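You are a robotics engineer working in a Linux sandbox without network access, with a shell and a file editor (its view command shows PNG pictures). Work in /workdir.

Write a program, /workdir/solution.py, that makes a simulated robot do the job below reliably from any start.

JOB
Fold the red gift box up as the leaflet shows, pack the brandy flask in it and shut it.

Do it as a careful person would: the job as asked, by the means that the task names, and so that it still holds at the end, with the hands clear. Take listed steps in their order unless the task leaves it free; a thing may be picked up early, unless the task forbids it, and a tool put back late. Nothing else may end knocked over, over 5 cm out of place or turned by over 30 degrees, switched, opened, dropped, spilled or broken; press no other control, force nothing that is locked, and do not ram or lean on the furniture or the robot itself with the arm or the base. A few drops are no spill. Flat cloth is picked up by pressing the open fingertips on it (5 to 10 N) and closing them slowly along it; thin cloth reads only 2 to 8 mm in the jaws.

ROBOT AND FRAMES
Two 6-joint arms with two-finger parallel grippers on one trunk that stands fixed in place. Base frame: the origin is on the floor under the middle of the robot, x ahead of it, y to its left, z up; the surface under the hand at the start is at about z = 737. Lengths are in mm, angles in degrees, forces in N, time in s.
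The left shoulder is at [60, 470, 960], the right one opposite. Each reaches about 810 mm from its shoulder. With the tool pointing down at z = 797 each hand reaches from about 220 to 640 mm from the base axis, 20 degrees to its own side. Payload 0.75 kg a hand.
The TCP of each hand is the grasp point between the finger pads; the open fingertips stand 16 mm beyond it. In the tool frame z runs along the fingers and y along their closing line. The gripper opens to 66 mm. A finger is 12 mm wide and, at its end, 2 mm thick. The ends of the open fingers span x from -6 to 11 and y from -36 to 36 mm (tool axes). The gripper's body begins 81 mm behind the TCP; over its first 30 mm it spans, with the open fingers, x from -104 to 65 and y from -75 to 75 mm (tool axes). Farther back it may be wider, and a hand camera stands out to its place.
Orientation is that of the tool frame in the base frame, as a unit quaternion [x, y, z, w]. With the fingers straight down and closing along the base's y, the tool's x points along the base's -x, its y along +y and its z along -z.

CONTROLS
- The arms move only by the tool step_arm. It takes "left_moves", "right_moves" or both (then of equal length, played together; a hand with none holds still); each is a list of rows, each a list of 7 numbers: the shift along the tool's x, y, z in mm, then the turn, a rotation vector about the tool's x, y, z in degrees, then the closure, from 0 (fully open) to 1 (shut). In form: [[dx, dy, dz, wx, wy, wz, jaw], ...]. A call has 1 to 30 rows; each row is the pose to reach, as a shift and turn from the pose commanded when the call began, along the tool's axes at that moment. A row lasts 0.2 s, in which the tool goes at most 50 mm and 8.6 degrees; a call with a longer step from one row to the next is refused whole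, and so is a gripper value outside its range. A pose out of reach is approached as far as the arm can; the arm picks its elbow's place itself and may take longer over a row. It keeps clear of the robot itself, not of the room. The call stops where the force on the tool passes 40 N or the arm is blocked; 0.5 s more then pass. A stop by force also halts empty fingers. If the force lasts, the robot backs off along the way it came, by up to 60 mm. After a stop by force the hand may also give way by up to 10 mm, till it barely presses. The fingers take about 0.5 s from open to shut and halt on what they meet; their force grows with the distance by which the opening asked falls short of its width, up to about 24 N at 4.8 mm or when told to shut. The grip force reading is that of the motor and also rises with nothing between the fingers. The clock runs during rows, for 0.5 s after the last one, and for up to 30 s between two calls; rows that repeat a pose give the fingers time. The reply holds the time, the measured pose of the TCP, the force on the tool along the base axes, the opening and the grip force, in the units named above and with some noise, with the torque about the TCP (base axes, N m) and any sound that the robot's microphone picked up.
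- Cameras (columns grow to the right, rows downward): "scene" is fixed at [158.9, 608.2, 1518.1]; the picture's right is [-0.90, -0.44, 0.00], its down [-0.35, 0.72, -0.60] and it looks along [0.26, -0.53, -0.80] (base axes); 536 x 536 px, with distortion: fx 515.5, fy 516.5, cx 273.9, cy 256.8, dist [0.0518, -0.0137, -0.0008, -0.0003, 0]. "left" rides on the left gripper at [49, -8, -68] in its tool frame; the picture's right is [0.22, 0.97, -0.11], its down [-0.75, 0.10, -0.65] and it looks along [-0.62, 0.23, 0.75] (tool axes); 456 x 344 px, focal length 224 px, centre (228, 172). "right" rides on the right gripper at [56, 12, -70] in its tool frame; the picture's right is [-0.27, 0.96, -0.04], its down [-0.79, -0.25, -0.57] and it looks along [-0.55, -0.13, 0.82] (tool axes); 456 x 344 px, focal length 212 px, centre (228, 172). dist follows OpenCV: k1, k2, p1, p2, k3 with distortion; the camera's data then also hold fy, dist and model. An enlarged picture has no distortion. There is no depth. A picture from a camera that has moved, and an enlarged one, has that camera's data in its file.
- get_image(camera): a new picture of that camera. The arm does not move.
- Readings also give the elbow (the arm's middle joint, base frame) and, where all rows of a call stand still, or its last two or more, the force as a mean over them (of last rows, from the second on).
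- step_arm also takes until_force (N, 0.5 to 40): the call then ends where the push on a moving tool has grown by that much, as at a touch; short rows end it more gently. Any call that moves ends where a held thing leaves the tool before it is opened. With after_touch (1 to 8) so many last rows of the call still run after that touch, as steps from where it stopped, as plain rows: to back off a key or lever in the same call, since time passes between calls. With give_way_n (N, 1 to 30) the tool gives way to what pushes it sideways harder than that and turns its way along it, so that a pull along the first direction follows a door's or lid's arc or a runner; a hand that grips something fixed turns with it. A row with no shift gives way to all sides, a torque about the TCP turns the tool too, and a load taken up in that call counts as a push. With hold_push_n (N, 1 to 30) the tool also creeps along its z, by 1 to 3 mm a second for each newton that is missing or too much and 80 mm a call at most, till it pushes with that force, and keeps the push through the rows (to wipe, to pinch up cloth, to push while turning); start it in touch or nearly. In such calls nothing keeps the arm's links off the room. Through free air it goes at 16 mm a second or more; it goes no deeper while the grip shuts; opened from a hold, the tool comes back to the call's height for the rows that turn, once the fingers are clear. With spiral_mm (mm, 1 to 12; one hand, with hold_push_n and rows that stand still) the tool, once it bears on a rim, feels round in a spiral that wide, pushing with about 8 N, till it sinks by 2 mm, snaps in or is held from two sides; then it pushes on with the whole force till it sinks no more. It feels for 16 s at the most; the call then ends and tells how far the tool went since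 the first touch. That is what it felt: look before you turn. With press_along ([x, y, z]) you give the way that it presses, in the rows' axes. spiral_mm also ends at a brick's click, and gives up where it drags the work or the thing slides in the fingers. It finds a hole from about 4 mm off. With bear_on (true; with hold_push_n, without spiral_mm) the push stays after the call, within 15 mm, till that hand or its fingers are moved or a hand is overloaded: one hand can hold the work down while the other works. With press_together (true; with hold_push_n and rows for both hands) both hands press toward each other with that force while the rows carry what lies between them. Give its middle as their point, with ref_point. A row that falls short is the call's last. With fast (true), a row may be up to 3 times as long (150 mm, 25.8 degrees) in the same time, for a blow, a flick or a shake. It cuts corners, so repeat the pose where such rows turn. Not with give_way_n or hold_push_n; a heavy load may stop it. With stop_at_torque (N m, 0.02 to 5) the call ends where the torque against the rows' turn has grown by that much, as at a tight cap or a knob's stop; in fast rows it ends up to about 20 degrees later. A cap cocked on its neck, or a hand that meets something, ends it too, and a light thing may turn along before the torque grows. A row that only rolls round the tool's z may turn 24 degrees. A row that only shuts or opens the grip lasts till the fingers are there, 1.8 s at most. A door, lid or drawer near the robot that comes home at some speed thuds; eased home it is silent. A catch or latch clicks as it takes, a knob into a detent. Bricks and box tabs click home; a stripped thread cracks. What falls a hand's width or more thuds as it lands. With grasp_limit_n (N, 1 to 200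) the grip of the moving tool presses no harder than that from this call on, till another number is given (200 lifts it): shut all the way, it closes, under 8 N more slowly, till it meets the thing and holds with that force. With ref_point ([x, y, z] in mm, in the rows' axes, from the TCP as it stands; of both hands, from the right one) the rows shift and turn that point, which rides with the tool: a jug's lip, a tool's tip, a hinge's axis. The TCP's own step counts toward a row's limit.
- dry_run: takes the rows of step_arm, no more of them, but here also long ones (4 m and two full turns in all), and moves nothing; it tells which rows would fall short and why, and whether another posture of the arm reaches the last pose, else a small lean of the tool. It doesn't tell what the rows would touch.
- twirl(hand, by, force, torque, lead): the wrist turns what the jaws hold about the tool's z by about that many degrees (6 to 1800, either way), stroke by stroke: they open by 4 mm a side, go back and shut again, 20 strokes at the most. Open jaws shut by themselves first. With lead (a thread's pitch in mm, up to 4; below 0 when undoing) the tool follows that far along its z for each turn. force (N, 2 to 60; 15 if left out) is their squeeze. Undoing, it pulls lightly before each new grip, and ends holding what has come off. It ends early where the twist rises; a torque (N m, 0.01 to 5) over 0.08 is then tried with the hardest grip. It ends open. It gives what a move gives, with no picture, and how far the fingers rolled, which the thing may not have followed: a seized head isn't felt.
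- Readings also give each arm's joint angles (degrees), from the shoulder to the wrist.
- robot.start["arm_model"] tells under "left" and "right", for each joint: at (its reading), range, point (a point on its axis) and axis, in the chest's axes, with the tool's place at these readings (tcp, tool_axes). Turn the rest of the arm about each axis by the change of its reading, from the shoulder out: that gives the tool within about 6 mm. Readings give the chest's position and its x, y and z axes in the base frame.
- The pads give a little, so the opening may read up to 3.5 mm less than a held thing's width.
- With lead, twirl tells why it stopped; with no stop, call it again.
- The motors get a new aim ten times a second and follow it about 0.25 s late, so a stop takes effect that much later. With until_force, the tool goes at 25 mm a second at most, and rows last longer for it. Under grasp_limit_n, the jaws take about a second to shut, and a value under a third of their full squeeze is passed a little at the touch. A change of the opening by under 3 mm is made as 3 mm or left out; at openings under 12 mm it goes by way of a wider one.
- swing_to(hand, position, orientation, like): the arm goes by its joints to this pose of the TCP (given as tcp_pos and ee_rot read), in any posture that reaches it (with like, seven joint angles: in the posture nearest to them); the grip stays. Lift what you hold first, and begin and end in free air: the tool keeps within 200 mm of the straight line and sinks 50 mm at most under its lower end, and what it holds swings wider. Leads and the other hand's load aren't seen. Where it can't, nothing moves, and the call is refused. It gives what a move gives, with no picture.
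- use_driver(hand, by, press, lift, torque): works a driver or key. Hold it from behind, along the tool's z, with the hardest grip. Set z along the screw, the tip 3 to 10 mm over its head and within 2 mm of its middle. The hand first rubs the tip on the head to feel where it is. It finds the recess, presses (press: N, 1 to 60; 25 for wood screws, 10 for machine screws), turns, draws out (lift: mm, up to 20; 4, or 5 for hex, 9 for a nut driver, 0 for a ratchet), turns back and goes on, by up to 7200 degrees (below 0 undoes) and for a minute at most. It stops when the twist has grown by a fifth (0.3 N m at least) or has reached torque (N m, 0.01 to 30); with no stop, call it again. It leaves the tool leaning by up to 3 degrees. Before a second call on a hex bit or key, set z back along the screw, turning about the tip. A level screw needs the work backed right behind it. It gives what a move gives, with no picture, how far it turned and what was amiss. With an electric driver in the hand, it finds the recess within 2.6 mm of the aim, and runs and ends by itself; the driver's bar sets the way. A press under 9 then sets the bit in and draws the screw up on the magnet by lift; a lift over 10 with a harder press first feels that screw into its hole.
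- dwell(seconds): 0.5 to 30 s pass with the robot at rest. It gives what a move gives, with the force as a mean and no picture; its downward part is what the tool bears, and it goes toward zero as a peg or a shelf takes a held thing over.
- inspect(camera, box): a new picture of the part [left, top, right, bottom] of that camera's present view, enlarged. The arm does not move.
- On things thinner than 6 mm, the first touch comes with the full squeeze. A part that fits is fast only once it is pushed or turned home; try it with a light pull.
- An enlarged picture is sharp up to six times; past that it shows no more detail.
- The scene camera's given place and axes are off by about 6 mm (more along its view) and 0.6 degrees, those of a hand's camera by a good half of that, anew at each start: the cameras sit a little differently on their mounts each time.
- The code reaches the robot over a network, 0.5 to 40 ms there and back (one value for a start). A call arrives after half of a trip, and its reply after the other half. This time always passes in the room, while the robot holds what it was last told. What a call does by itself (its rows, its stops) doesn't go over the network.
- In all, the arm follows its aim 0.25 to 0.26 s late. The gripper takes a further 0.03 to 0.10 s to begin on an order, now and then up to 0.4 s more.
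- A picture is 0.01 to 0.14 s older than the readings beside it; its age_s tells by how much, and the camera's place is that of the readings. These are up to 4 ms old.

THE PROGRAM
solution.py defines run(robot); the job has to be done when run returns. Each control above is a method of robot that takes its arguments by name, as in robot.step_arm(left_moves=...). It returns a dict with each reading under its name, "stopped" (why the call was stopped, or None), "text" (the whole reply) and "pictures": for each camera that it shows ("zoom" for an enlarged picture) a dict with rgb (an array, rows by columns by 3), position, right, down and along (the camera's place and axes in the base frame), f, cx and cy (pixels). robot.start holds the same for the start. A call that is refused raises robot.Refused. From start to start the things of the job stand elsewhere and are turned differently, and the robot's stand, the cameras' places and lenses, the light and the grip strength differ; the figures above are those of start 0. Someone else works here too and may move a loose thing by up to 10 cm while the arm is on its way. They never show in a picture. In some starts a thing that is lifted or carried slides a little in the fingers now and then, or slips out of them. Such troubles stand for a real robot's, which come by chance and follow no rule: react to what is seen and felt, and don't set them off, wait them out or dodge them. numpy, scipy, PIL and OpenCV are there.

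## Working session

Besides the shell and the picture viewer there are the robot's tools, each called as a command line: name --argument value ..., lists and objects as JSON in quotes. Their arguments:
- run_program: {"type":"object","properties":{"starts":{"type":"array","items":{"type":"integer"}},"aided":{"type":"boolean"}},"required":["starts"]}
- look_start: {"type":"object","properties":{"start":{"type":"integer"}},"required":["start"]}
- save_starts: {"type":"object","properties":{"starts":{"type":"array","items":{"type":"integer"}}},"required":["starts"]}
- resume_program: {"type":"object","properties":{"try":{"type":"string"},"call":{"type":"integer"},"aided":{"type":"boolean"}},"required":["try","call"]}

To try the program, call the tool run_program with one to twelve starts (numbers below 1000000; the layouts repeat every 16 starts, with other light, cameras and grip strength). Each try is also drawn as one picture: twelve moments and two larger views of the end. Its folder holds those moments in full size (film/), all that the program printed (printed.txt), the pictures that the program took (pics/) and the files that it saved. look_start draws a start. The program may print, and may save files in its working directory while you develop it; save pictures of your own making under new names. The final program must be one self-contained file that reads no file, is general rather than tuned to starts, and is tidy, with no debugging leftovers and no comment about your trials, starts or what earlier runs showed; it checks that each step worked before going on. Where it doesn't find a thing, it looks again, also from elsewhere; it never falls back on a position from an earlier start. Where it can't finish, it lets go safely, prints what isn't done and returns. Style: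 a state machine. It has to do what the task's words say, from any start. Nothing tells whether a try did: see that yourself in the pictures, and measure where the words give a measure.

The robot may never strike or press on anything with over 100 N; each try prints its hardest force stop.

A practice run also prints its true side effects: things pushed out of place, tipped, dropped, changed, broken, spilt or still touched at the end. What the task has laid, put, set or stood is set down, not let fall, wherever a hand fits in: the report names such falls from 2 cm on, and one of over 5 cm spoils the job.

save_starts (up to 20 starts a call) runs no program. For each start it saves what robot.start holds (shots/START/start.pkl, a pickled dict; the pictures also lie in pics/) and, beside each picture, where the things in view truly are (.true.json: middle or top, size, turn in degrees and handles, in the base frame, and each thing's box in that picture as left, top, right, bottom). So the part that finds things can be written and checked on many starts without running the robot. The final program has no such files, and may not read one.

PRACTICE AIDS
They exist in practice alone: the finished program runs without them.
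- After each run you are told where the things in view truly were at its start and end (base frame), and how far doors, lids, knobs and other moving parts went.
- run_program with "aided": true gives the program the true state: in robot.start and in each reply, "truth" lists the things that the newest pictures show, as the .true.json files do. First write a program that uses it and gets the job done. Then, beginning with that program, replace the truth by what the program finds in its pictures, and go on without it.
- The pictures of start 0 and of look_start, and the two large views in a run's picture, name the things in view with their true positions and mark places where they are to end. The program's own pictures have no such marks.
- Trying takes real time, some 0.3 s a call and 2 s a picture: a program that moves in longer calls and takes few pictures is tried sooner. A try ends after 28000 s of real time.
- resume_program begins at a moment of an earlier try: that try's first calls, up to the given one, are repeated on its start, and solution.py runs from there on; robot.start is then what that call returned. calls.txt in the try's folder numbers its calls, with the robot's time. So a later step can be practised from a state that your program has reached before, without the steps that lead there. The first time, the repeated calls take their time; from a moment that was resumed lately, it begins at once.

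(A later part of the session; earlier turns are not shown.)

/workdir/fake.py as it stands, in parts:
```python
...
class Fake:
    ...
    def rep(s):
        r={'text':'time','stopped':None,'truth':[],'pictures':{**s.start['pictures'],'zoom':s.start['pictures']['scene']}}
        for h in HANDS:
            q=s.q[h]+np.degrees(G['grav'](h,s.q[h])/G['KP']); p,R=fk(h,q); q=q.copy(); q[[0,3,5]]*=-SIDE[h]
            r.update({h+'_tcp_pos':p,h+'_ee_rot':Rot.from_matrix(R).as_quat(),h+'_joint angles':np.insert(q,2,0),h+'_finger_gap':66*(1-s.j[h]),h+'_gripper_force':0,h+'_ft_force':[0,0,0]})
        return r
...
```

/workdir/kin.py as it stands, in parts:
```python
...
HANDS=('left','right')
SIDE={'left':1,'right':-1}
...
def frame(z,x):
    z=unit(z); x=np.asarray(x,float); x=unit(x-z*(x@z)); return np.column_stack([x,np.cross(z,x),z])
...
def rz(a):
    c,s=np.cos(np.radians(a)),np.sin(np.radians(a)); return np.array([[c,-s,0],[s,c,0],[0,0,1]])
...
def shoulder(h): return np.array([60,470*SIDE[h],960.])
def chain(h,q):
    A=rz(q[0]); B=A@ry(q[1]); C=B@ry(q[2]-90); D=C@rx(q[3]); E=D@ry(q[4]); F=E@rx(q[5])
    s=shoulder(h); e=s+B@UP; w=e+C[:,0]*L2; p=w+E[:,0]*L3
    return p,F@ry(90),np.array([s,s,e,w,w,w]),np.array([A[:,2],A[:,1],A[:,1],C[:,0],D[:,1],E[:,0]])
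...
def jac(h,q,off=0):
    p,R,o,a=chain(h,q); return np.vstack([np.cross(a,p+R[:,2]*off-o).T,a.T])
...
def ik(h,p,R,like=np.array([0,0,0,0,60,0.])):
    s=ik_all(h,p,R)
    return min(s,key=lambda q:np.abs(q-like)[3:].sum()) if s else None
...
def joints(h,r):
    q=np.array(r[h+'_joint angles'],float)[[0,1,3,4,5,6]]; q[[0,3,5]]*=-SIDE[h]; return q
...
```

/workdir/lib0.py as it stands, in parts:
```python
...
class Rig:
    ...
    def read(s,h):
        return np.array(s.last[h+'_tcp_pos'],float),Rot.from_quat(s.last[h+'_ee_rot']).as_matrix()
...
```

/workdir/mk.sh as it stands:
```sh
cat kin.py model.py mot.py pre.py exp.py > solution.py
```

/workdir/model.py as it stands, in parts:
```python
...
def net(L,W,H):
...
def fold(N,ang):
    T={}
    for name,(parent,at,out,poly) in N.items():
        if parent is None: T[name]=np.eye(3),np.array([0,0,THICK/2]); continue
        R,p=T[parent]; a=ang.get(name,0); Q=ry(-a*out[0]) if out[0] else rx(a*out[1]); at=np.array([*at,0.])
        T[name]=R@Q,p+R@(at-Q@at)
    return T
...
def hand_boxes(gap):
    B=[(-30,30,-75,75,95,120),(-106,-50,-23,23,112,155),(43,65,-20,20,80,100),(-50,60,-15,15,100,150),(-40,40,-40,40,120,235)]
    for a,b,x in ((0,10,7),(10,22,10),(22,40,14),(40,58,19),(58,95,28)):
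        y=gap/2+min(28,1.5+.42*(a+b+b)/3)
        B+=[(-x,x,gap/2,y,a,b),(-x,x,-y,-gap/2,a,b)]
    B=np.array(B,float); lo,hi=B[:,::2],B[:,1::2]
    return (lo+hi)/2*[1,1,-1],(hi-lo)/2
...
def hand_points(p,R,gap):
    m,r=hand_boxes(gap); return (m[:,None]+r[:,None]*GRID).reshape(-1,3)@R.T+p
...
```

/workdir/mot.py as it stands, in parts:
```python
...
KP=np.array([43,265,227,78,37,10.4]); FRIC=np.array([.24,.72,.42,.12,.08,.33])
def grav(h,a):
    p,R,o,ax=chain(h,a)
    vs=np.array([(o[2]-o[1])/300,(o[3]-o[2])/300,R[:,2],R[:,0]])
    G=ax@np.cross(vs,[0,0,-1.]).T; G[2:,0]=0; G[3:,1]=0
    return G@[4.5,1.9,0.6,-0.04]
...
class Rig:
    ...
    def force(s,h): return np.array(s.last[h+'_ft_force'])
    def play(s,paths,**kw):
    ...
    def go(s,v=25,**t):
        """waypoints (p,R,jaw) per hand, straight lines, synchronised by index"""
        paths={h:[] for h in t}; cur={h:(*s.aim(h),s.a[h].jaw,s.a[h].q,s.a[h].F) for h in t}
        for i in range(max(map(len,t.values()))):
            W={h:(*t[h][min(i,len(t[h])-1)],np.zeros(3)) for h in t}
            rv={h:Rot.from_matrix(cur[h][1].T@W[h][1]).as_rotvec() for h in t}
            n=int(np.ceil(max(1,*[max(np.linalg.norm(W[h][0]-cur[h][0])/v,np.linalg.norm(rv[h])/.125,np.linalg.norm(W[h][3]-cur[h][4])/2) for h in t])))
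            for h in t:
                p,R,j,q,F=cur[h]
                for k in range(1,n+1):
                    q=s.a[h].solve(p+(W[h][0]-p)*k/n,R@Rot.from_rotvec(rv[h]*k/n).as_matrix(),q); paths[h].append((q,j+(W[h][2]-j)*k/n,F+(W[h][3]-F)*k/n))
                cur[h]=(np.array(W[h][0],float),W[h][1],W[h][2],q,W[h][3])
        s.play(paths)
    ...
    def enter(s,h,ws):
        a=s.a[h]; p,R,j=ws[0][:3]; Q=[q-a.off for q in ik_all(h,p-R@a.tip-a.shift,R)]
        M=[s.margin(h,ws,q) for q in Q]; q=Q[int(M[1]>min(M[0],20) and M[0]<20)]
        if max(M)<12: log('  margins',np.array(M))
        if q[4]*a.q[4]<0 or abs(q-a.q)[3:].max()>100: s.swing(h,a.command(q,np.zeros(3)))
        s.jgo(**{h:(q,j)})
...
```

```bash
cd /workdir && cat > design.py <<'E'
"""offline helper: clearance of a hand against the box, in the box frame (left hand)"""
from kin import *
exec(open('model.py').read())
import itertools
c=lambda a:np.cos(np.radians(a)); sn=lambda a:np.sin(np.radians(a))
def tool(az,tilt,roll=0): return rz(az)@frame([sn(tilt),0,-c(tilt)],[c(tilt),0,sn(tilt)])@rz(roll)
def cloud(dims):
    N=net(*dims); C={}
    for n,(_,_,_,poly) in N.items():
        p=np.array(poly,'float32'); lo,hi=p.min(0),p.max(0)
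        G=[(x,y) for x in np.arange(lo[0],hi[0],12) for y in np.arange(lo[1],hi[1],12) if cv2.pointPolygonTest(p,(float(x),float(y)),False)>0]
        G+=[a+(b-a)*t for a,b in zip(p,np.roll(p,-1,0)) for t in np.arange(0,1,6/max(6,np.linalg.norm(b-a)))]
        C[n]=np.c_[np.array(G),np.zeros(len(G))]
    return N,C
DIMS=[(176,111,54),(194,93,45)]; CL={d:cloud(d) for d in DIMS}
def check(path,O=(340,0,742),dims=DIMS):
    """path(dims) yields (p,R,gap,angles,touch)"""
    out={}
    def up(k,v): out[k]=min(out.get(k,99),v)
    for d in dims:
        N,C=CL[d]
        for p,R,gap,ang,touch in path(*d):
            T=fold(N,ang); m,r=hand_boxes(gap)
            for n in C:
                if n=='base' or n.startswith('right'): continue
                P=C[n]@T[n][0].T+T[n][1]; D=np.abs(((P-p)@R)[:,None]-m)-r
                D=(np.linalg.norm(np.maximum(D,0),axis=2)+np.minimum(D.max(2),0)).min(0)
                if n in touch: D=np.r_[D[:5],D[11:]+5]
                up(n,D.min())
            Hp=hand_points(p,R,gap)+O; up('table',Hp[:225,2].min()-O[2]); up('beam',np.hypot(np.maximum(Hp[:,0]-178,0),np.maximum(abs(Hp[:,2]-814.5)-24.5,0)).min())
            up('reach',(510-np.linalg.norm(p+O-R[:,2]*216-shoulder('left')))/2); q=ik('left',p+O-R[:,2]*16,R); up('q4',-99 if q is None else abs(q[4])-8); up('ymin',Hp[:,1].min()+10)
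    return out
def best(make,*grids,n=6):
    res=[]
    for a in itertools.product(*grids):
        o=check(make(*a)); k=sorted(o,key=o.get)[:3]; res.append((-o[k[0]],a,[(x,round(o[x])) for x in k]))
    for r in sorted(res)[:n]: print(r[1:])
E
cat > t9.py <<'E'
from design import *
for d,name in ((-1,'left front ear'),(1,'left back ear')):
    def make(az,tilt,roll):
        def path(L,W,H):
            for a in (-10,30,70,110,152):
                yield np.array([d*(W/2-32*sn(a)+7*c(a)),L/2-3.1+32*c(a)+6*sn(a),16]),tool(az,tilt,roll),0,{'front':90,'back':88,name:a},[name]
        return path
    best(make,(-100,-85,-70,-55),(20,35,50),(0,90,180,-90,45,-45)); print()
E
time python t9.py
```

```text
((-85, 35, -90), [('front', 0), ('beam', 0), ('left wing', 3)])
((-85, 20, -90), [('front', 0), ('left wing', 1), ('left front ear', 3)])
((-85, 50, 90), [('front', 0), ('left front ear', 4), ('left outer', 12)])
((-85, 50, -90), [('front', 0), ('beam', 0), ('left front ear', 4)])
((-100, 50, -90), [('left wing', -1), ('beam', 3), ('front', 6)])
((-85, 50, 45), [('front', -1), ('left front ear', 4), ('left wing', 8)])

((-70, 50, -90), [('left wing', 8), ('lid', 11), ('left outer', 11)])
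((-70, 50, 180), [('left wing', 6), ('back', 8), ('left front ear', 9)])
((-70, 50, 0), [('left inner', 5), ('left wing', 6), ('table', 7)])
((-55, 50, -45), [('left wing', 4), ('left front ear', 7), ('left outer', 10)])
((-70, 50, 90), [('left front ear', 4), ('left wing', 8), ('lid', 11)])
((-55, 50, 0), [('left front ear', 0), ('left inner', 5), ('table', 7)])

real	0m2.355s
user	0m2.513s
sys	0m0.036s
```

```bash
cd /workdir && cp exp.py exp25.py && cat > exp.py <<'E'
def main(robot):
    g.O=np.array([330,0,742.]); g.B=np.eye(3); out=[]
    for p,az,tilt,roll in (((0,190,70),-90,55,90),((0,190,130),-90,90,90),((0,190,130),-90,90,-20),((0,190,130),-90,90,-90),((-30,110,70),-90,50,90),((40,100,70),-75,50,90),((0,130,70),-90,20,180),((0,130,70),-90,0,180),((60,130,170),-90,5,90),((-30,280,80),-90,0,90),((100,300,100),-90,0,90),((0,100,70),-90,45,0),((0,130,250),-90,20,90)):
        for h in HANDS:
            s=SIDE[h]; g.enter(h,[(P(p[0],s*(p[1]+60),p[2]+60),tool(az*s,tilt,roll*s),.5)])
        g.go(**{h:[(P(p[0],SIDE[h]*p[1],p[2]),tool(az*SIDE[h],tilt,roll*SIDE[h]),.5)] for h in HANDS})
        Q={h:g.a[h].q.copy() for h in HANDS}; S=np.array([1,-1,1,1,1,1])
        for sg in (1,-1):
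            g.play({h:[(Q[h]+sg*S*k,.5,np.zeros(3)) for k in (-1,-2,-2,-2,-1.4,-.8,-.4,0,0)] for h in HANDS})
            a={h:joints(h,g.last) for h in HANDS}; g.last=robot.dwell(seconds=3)
            for h in HANDS: out.append(np.r_[SIDE[h],sg*S,g.a[h].qc,a[h],joints(h,g.last),g.force(h),g.last[h+'_ft_torque']])
        np.savetxt('fric.txt',out)
E
python - <<'E'
s=open('/workdir/mot.py').read()
s=s.replace("np.linalg.norm(rv[h])/.125","np.linalg.norm(rv[h])/.09")
open('/workdir/mot.py','w').write(s)
E
sh mk.sh; python - <<'E'
s=open('/workdir/fake.py').read()
s=s.replace("h+'_ft_force':[0,0,0]","h+'_ft_force':[0,0,0],h+'_ft_torque':[0,0,0]")
open('/workdir/fake.py','w').write(s)
E
python fake.py
```

```text
(no output)
```

run_program --starts '[1,14]' --aided true

```text
start 1: the program ran to its end; ended at 251 s after 98 calls; force stops 0; side effects: none; picture: runs/026_start1/film.png
truly, at the start (base frame, mm): red gift box middle [386.0, -28.0, 744.0], turned -104.0 degrees; brandy flask middle [417.0, -240.0, 755.0], turned -163.0 degrees; red gift box inside top [390.0, -29.0, 745.0], turned -104.0 degrees; red gift box left front ear middle [345.0, 97.0, 744.0], turned to -0.0 degrees (shut 90.0, open 0.0); red gift box left outer wall middle [414.0, 85.0, 744.0], turned to -0.0 degrees (shut 90.0, open 0.0); red gift box left wall top middle [420.0, 110.0, 744.0], turned to 0.0 degrees (shut 90.0, open 0.0); red gift box left inner wall middle [426.0, 134.0, 744.0], turned to 0.0 degrees (shut 90.0, open 0.0); red gift box front wall middle [317.0, -11.0, 744.0], turned to 0.0 degrees (shut 90.0, open 0.0); red gift box left back ear middle [481.0, 63.0, 744.0], turned to 0.0 degrees (shut 90.0, open 0.0); red gift box back wall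 middle [456.0, -46.0, 744.0], turned to -0.0 degrees (shut 90.0, open 0.0); red gift box left lid wing middle [548.0, 33.0, 744.0], turned to 0.0 degrees (shut 90.0, open 0.0); red gift box right inner wall middle [346.0, -191.0, 744.0], turned to 0.0 degrees (shut 90.0, open 0.0); red gift box right front ear middle [291.0, -120.0, 744.0], turned to -0.0 degrees (shut 90.0, open 0.0); red gift box right back ear middle [427.0, -154.0, 744.0], turned to 0.0 degrees (shut 90.0, open 0.0); red gift box right wall top middle [352.0, -167.0, 744.0], turned to 0.0 degrees (shut 90.0, open 0.0); red gift box right outer wall middle [358.0, -142.0, 744.0], turned to -0.0 degrees (shut 90.0, open 0.0)
truly, at the end (base frame, mm): red gift box middle [386.0, -28.0, 744.0], turned -104.0 degrees; brandy flask middle [417.0, -240.0, 755.0], turned -163.0 degrees; red gift box inside top [390.0, -29.0, 745.0], turned -104.0 degrees; red gift box right outer wall middle [358.0, -142.0, 744.0], turned to -0.0 degrees (shut 90.0, open 0.0); red gift box right wall top middle [352.0, -167.0, 744.0], turned to 0.0 degrees (shut 90.0, open 0.0); red gift box left front ear middle [345.0, 97.0, 744.0], turned to -0.0 degrees (shut 90.0, open 0.0); red gift box right front ear middle [291.0, -120.0, 744.0], turned to -0.0 degrees (shut 90.0, open 0.0); red gift box right inner wall middle [346.0, -191.0, 744.0], turned to 0.0 degrees (shut 90.0, open 0.0); red gift box left wall top middle [420.0, 110.0, 744.0], turned to 0.0 degrees (shut 90.0, open 0.0); red gift box left inner wall middle [426.0, 134.0, 744.0], turned to 0.0 degrees (shut 90.0, open 0.0); red gift box left outer wall middle [414.0, 85.0, 744.0], turned to -0.0 degrees (shut 90.0, open 0.0); red gift box right back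 ear middle [427.0, -154.0, 744.0], turned to 0.0 degrees (shut 90.0, open 0.0); red gift box front wall middle [317.0, -11.0, 744.0], turned to 0.0 degrees (shut 90.0, open 0.0); red gift box back wall middle [456.0, -46.0, 744.0], turned to -0.0 degrees (shut 90.0, open 0.0); red gift box left back ear middle [481.0, 63.0, 744.0], turned to 0.0 degrees (shut 90.0, open 0.0); red gift box right lid wing middle [500.0, -158.0, 744.0], turned to 0.0 degrees (shut 90.0, open 0.0)
truly, parts that move: red gift box left front ear turns from 90 (shut) to 0 (open) degrees: -0 at the start, -0 to -0 on the way, -0 at the end; red gift box left outer wall turns from 90 (shut) to 0 (open) degrees: -0 at the start, -0 to -0 on the way, -0 at the end; red gift box left wall top turns from 90 (shut) to 0 (open) degrees: 0 at the start, 0 to 0 on the way, 0 at the end; red gift box left inner wall turns from 90 (shut) to 0 (open) degrees: 0 at the start, 0 to 0 on the way, 0 at the end; red gift box front wall turns from 90 (shut) to 0 (open) degrees: 0 at the start, 0 to 0 on the way, 0 at the end; red gift box left back ear turns from 90 (shut) to 0 (open) degrees: 0 at the start, 0 to 0 on the way, 0 at the end; red gift box back wall turns from 90 (shut) to 0 (open) degrees: -0 at the start, -0 to -0 on the way, -0 at the end; red gift box left lid wing turns from 90 (shut) to 0 (open) degrees: 0 at the start, 0 to 0 on the way, 0 at the end

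start 14: the program ran to its end; ended at 252 s after 98 calls; force stops 0; side effects: none; picture: runs/026_start14/film.png
truly, at the start (base frame, mm): red gift box middle [366.0, 102.0, 748.0], turned -89.0 degrees; brandy flask middle [475.0, -140.0, 759.0], turned 167.0 degrees; red gift box inside top [370.0, 102.0, 749.0], turned -89.0 degrees; red gift box left outer wall middle [363.0, 223.0, 748.0], turned to -0.0 degrees (shut 90.0, open 0.0); red gift box left wall top middle [363.0, 253.0, 748.0], turned to -0.0 degrees (shut 90.0, open 0.0); red gift box left back ear middle [442.0, 218.0, 748.0], turned to 0.0 degrees (shut 90.0, open 0.0); red gift box left front ear middle [285.0, 214.0, 748.0], turned to -0.0 degrees (shut 90.0, open 0.0); red gift box left inner wall middle [362.0, 283.0, 748.0], turned to -0.0 degrees (shut 90.0, open 0.0); red gift box back wall middle [446.0, 104.0, 748.0], turned to -0.0 degrees (shut 90.0, open 0.0); red gift box front wall middle [286.0, 101.0, 748.0], turned to 0.0 degrees (shut 90.0, open 0.0); red gift box left lid wing middle [523.0, 208.0, 748.0], turned to 0.0 degrees (shut 90.0, open 0.0); red gift box right front ear middle [290.0, -13.0, 748.0], turned to -0.0 degrees (shut 90.0, open 0.0); red gift box right inner wall middle [370.0, -78.0, 748.0], turned to 0.0 degrees (shut 90.0, open 0.0); red gift box lid middle [524.0, 106.0, 748.0], turned to -0.0 degrees (shut 90.0, open 0.0); red gift box right wall top middle [369.0, -49.0, 748.0], turned to -0.0 degrees (shut 90.0, open 0.0); red gift box right outer wall middle [368.0, -19.0, 748.0], turned to -0.0 degrees (shut 90.0, open 0.0)
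truly, at the end (base frame, mm): red gift box middle [366.0, 102.0, 748.0], turned -89.0 degrees; brandy flask middle [475.0, -140.0, 759.0], turned 167.0 degrees; red gift box inside top [370.0, 102.0, 749.0], turned -89.0 degrees; red gift box right inner wall middle [370.0, -78.0, 748.0], turned to 0.0 degrees (shut 90.0, open 0.0); red gift box front wall middle [286.0, 101.0, 748.0], turned to 0.0 degrees (shut 90.0, open 0.0); red gift box right wall top middle [369.0, -49.0, 748.0], turned to -0.0 degrees (shut 90.0, open 0.0); red gift box left front ear middle [285.0, 214.0, 748.0], turned to -0.0 degrees (shut 90.0, open 0.0); red gift box left outer wall middle [363.0, 223.0, 748.0], turned to -0.0 degrees (shut 90.0, open 0.0); red gift box right outer wall middle [368.0, -19.0, 748.0], turned to -0.0 degrees (shut 90.0, open 0.0); red gift box back wall middle [446.0, 104.0, 748.0], turned to -0.0 degrees (shut 90.0, open 0.0); red gift box right front ear middle [290.0, -13.0, 748.0], turned to -0.0 degrees (shut 90.0, open 0.0); red gift box left wall top middle [363.0, 253.0, 748.0], turned to -0.0 degrees (shut 90.0, open 0.0); red gift box left back ear middle [442.0, 218.0, 748.0], turned to 0.0 degrees (shut 90.0, open 0.0); red gift box right back ear middle [447.0, -10.0, 748.0], turned to 0.0 degrees (shut 90.0, open 0.0); red gift box left inner wall middle [362.0, 283.0, 748.0], turned to -0.0 degrees (shut 90.0, open 0.0); red gift box lid middle [524.0, 106.0, 748.0], turned to -0.0 degrees (shut 90.0, open 0.0)
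truly, parts that move: red gift box left outer wall turns from 90 (shut) to 0 (open) degrees: -0 at the start, -0 to -0 on the way, -0 at the end; red gift box left wall top turns from 90 (shut) to 0 (open) degrees: -0 at the start, -0 to -0 on the way, -0 at the end; red gift box left back ear turns from 90 (shut) to 0 (open) degrees: 0 at the start, 0 to 0 on the way, 0 at the end; red gift box left front ear turns from 90 (shut) to 0 (open) degrees: -0 at the start, -0 to -0 on the way, -0 at the end; red gift box left inner wall turns from 90 (shut) to 0 (open) degrees: -0 at the start, -0 to -0 on the way, -0 at the end; red gift box back wall turns from 90 (shut) to 0 (open) degrees: -0 at the start, -0 to -0 on the way, -0 at the end; red gift box front wall turns from 90 (shut) to 0 (open) degrees: 0 at the start, 0 to 0 on the way, 0 at the end; red gift box left lid wing turns from 90 (shut) to 0 (open) degrees: 0 at the start, 0 to 0 on the way, 0 at the end
```

```bash
cd /workdir && cat > t8.py <<'E'
from kin import *
exec('KP='+open('mot.py').read().split('class Arm')[0].split('KP=')[1])
np.set_printoptions(precision=2)
for st in (1,14):
  D=np.loadtxt(f'runs/026_start{st}/fric.txt')
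  for h in HANDS:
    d=D[D[:,0]==SIDE[h]]; S=d[:,1:7]; qc,q,q2=d[:,7:13],d[:,13:19],d[:,19:25]
    G=np.array([np.degrees(grav(h,a)/KP) for a in q]); e=qc+G-q
    mid=(e[::2]+e[1::2])/2; f=(e[::2]-e[1::2])/2*S[::2]
    print(st,h,'mid',mid.mean(0),mid.std(0),'f',f.mean(0),f.std(0),'creep',((q2-q)*S).mean(0))
    if st==1 and h=='left':
        for i in range(len(f)): print(G[2*i,1:],mid[i],f[i])
E
python t8.py
```

```text
1 left mid [ 0.01 -0.12 -0.01 -0.01 -0.25 -0.09] [0.06 0.1  0.11 0.13 0.26 0.27] f [0.34 0.59 0.43 0.14 0.13 0.28] [0.07 0.08 0.08 0.15 0.1  0.2 ] creep [0.   0.   0.   0.01 0.   0.  ]
[ 0.76  0.24  0.13 -0.63 -0.18] [ 0.03  0.02 -0.07  0.16 -0.29 -0.35] [0.34 0.57 0.42 0.07 0.23 0.38]
[ 0.83  0.12  0.07 -0.92 -0.22] [-0.05 -0.   -0.08 -0.09 -0.76 -0.32] [0.39 0.62 0.42 0.12 0.08 0.28]
[ 0.82  0.1   0.07 -0.92  0.06] [-0.03 -0.14  0.13 -0.05 -0.56  0.19] [0.34 0.57 0.42 0.12 0.13 0.38]
[ 0.81  0.1   0.07 -0.92  0.22] [ 0.05 -0.05  0.06 -0.11 -0.59  0.12] [0.39 0.42 0.37 0.12 0.23 0.38]
[ 0.8   0.3   0.11 -0.52 -0.16] [-0.07 -0.13 -0.11  0.02 -0.4  -0.46] [0.29 0.62 0.47 0.12 0.03 0.23]
[ 0.89  0.35  0.09 -0.5  -0.16] [ 0.07 -0.15 -0.06  0.26 -0.35 -0.52] [ 0.39  0.62  0.37  0.42  0.18 -0.27]
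[0.86 0.39 0.08 0.19 0.01] [ 0.07 -0.13  0.11 -0.29 -0.17  0.48] [0.24 0.57 0.37 0.17 0.08 0.03]
[0.96 0.4  0.   0.06 0.01] [-0.05 -0.29  0.21 -0.05 -0.21  0.05] [0.29 0.62 0.27 0.22 0.28 0.18]
[ 0.98  0.48 -0.01  0.12 -0.01] [ 0.01 -0.31  0.13  0.01 -0.08 -0.02] [0.44 0.72 0.47 0.07 0.08 0.53]
[ 0.61  0.35 -0.02  0.07  0.  ] [ 0.06 -0.11 -0.09  0.05  0.06 -0.04] [0.44 0.47 0.37 0.22 0.29 0.33]
[ 0.86  0.41 -0.02  0.07  0.01] [-0.09 -0.15 -0.1   0.    0.01 -0.14] [0.39 0.67 0.57 0.17 0.08 0.33]
[ 0.85  0.33  0.12 -0.33 -0.02] [ 0.1   0.01 -0.14 -0.1  -0.09 -0.13] [ 0.24  0.67  0.52 -0.28 -0.07  0.43]
[ 0.72  0.52  0.07  0.27 -0.07] [ 0.04 -0.1  -0.11 -0.01  0.14 -0.02] [0.29 0.57 0.52 0.22 0.08 0.43]
1 right mid [-0.05 -0.11 -0.05  0.02 -0.2   0.  ] [0.07 0.12 0.16 0.19 0.28 0.2 ] f [0.35 0.56 0.34 0.08 0.16 0.22] [0.06 0.09 0.11 0.2  0.1  0.16] creep [0.   0.   0.01 0.   0.   0.  ]
14 left mid [ 0.02 -0.09  0.01 -0.01 -0.26  0.01] [0.07 0.13 0.14 0.12 0.26 0.21] f [0.32 0.57 0.33 0.1  0.18 0.31] [0.07 0.13 0.11 0.12 0.14 0.22] creep [ 0.    0.    0.01 -0.    0.02  0.02]
14 right mid [-0.02 -0.08 -0.08  0.05 -0.23 -0.03] [0.05 0.12 0.11 0.18 0.32 0.18] f [0.26 0.57 0.31 0.06 0.12 0.23] [0.05 0.11 0.08 0.17 0.14 0.15] creep [0.01 0.   0.01 0.01 0.01 0.02]
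```

```bash
cd /workdir && cat > t8.py <<'E'
from kin import *
KP=np.array([43,265,227,78,37,10.4])
np.set_printoptions(precision=2)
def feats(h,a):
    p,R,o,ax=chain(h,a)
    vs=np.array([(o[2]-o[1])/300,(o[3]-o[2])/300,R[:,2],R[:,0]])
    G=ax@np.cross(vs,[0,0,-1.]).T; G[2:,0]=0; G[3:,1]=0
    return np.degrees(G/KP[:,None])
A=[];b=[];Js=[]
for st in (1,14):
  D=np.loadtxt(f'runs/026_start{st}/fric.txt')
  for h in HANDS:
    d=D[D[:,0]==SIDE[h]]; qc,q=d[:,7:13],d[:,13:19]; e=q-qc; mid=(e[::2]+e[1::2])/2
    for a,m in zip(q[::2],mid):
        J=np.radians(jac(h,a,16)); J[3:]*=57.3*2; A.append(np.c_[feats(h,a),np.eye(6)[:,[1,2,4]]]); b.append(m); Js.append(J)
A,b,Js=map(np.array,(A,b,Js))
for n in (4,7):
    M=(Js@A[:,:,:n]).reshape(-1,n); y=(Js@b[...,None]).reshape(-1); x=np.linalg.lstsq(M,y,rcond=None)[0]; print(x,(M@x-y).reshape(-1,6).std(0),np.abs(M@x-y).reshape(-1,6).max(0))
E
python t8.py
```

```text
[5.02 2.49 0.15 0.  ] [0.5  0.46 0.46 0.2  0.21 0.21] [1.24 1.88 0.88 0.44 0.52 0.49]
[ 4.35  2.24  0.15  0.    0.1   0.06 -0.  ] [0.48 0.47 0.45 0.2  0.23 0.21] [1.27 1.84 0.9  0.44 0.6  0.49]
```

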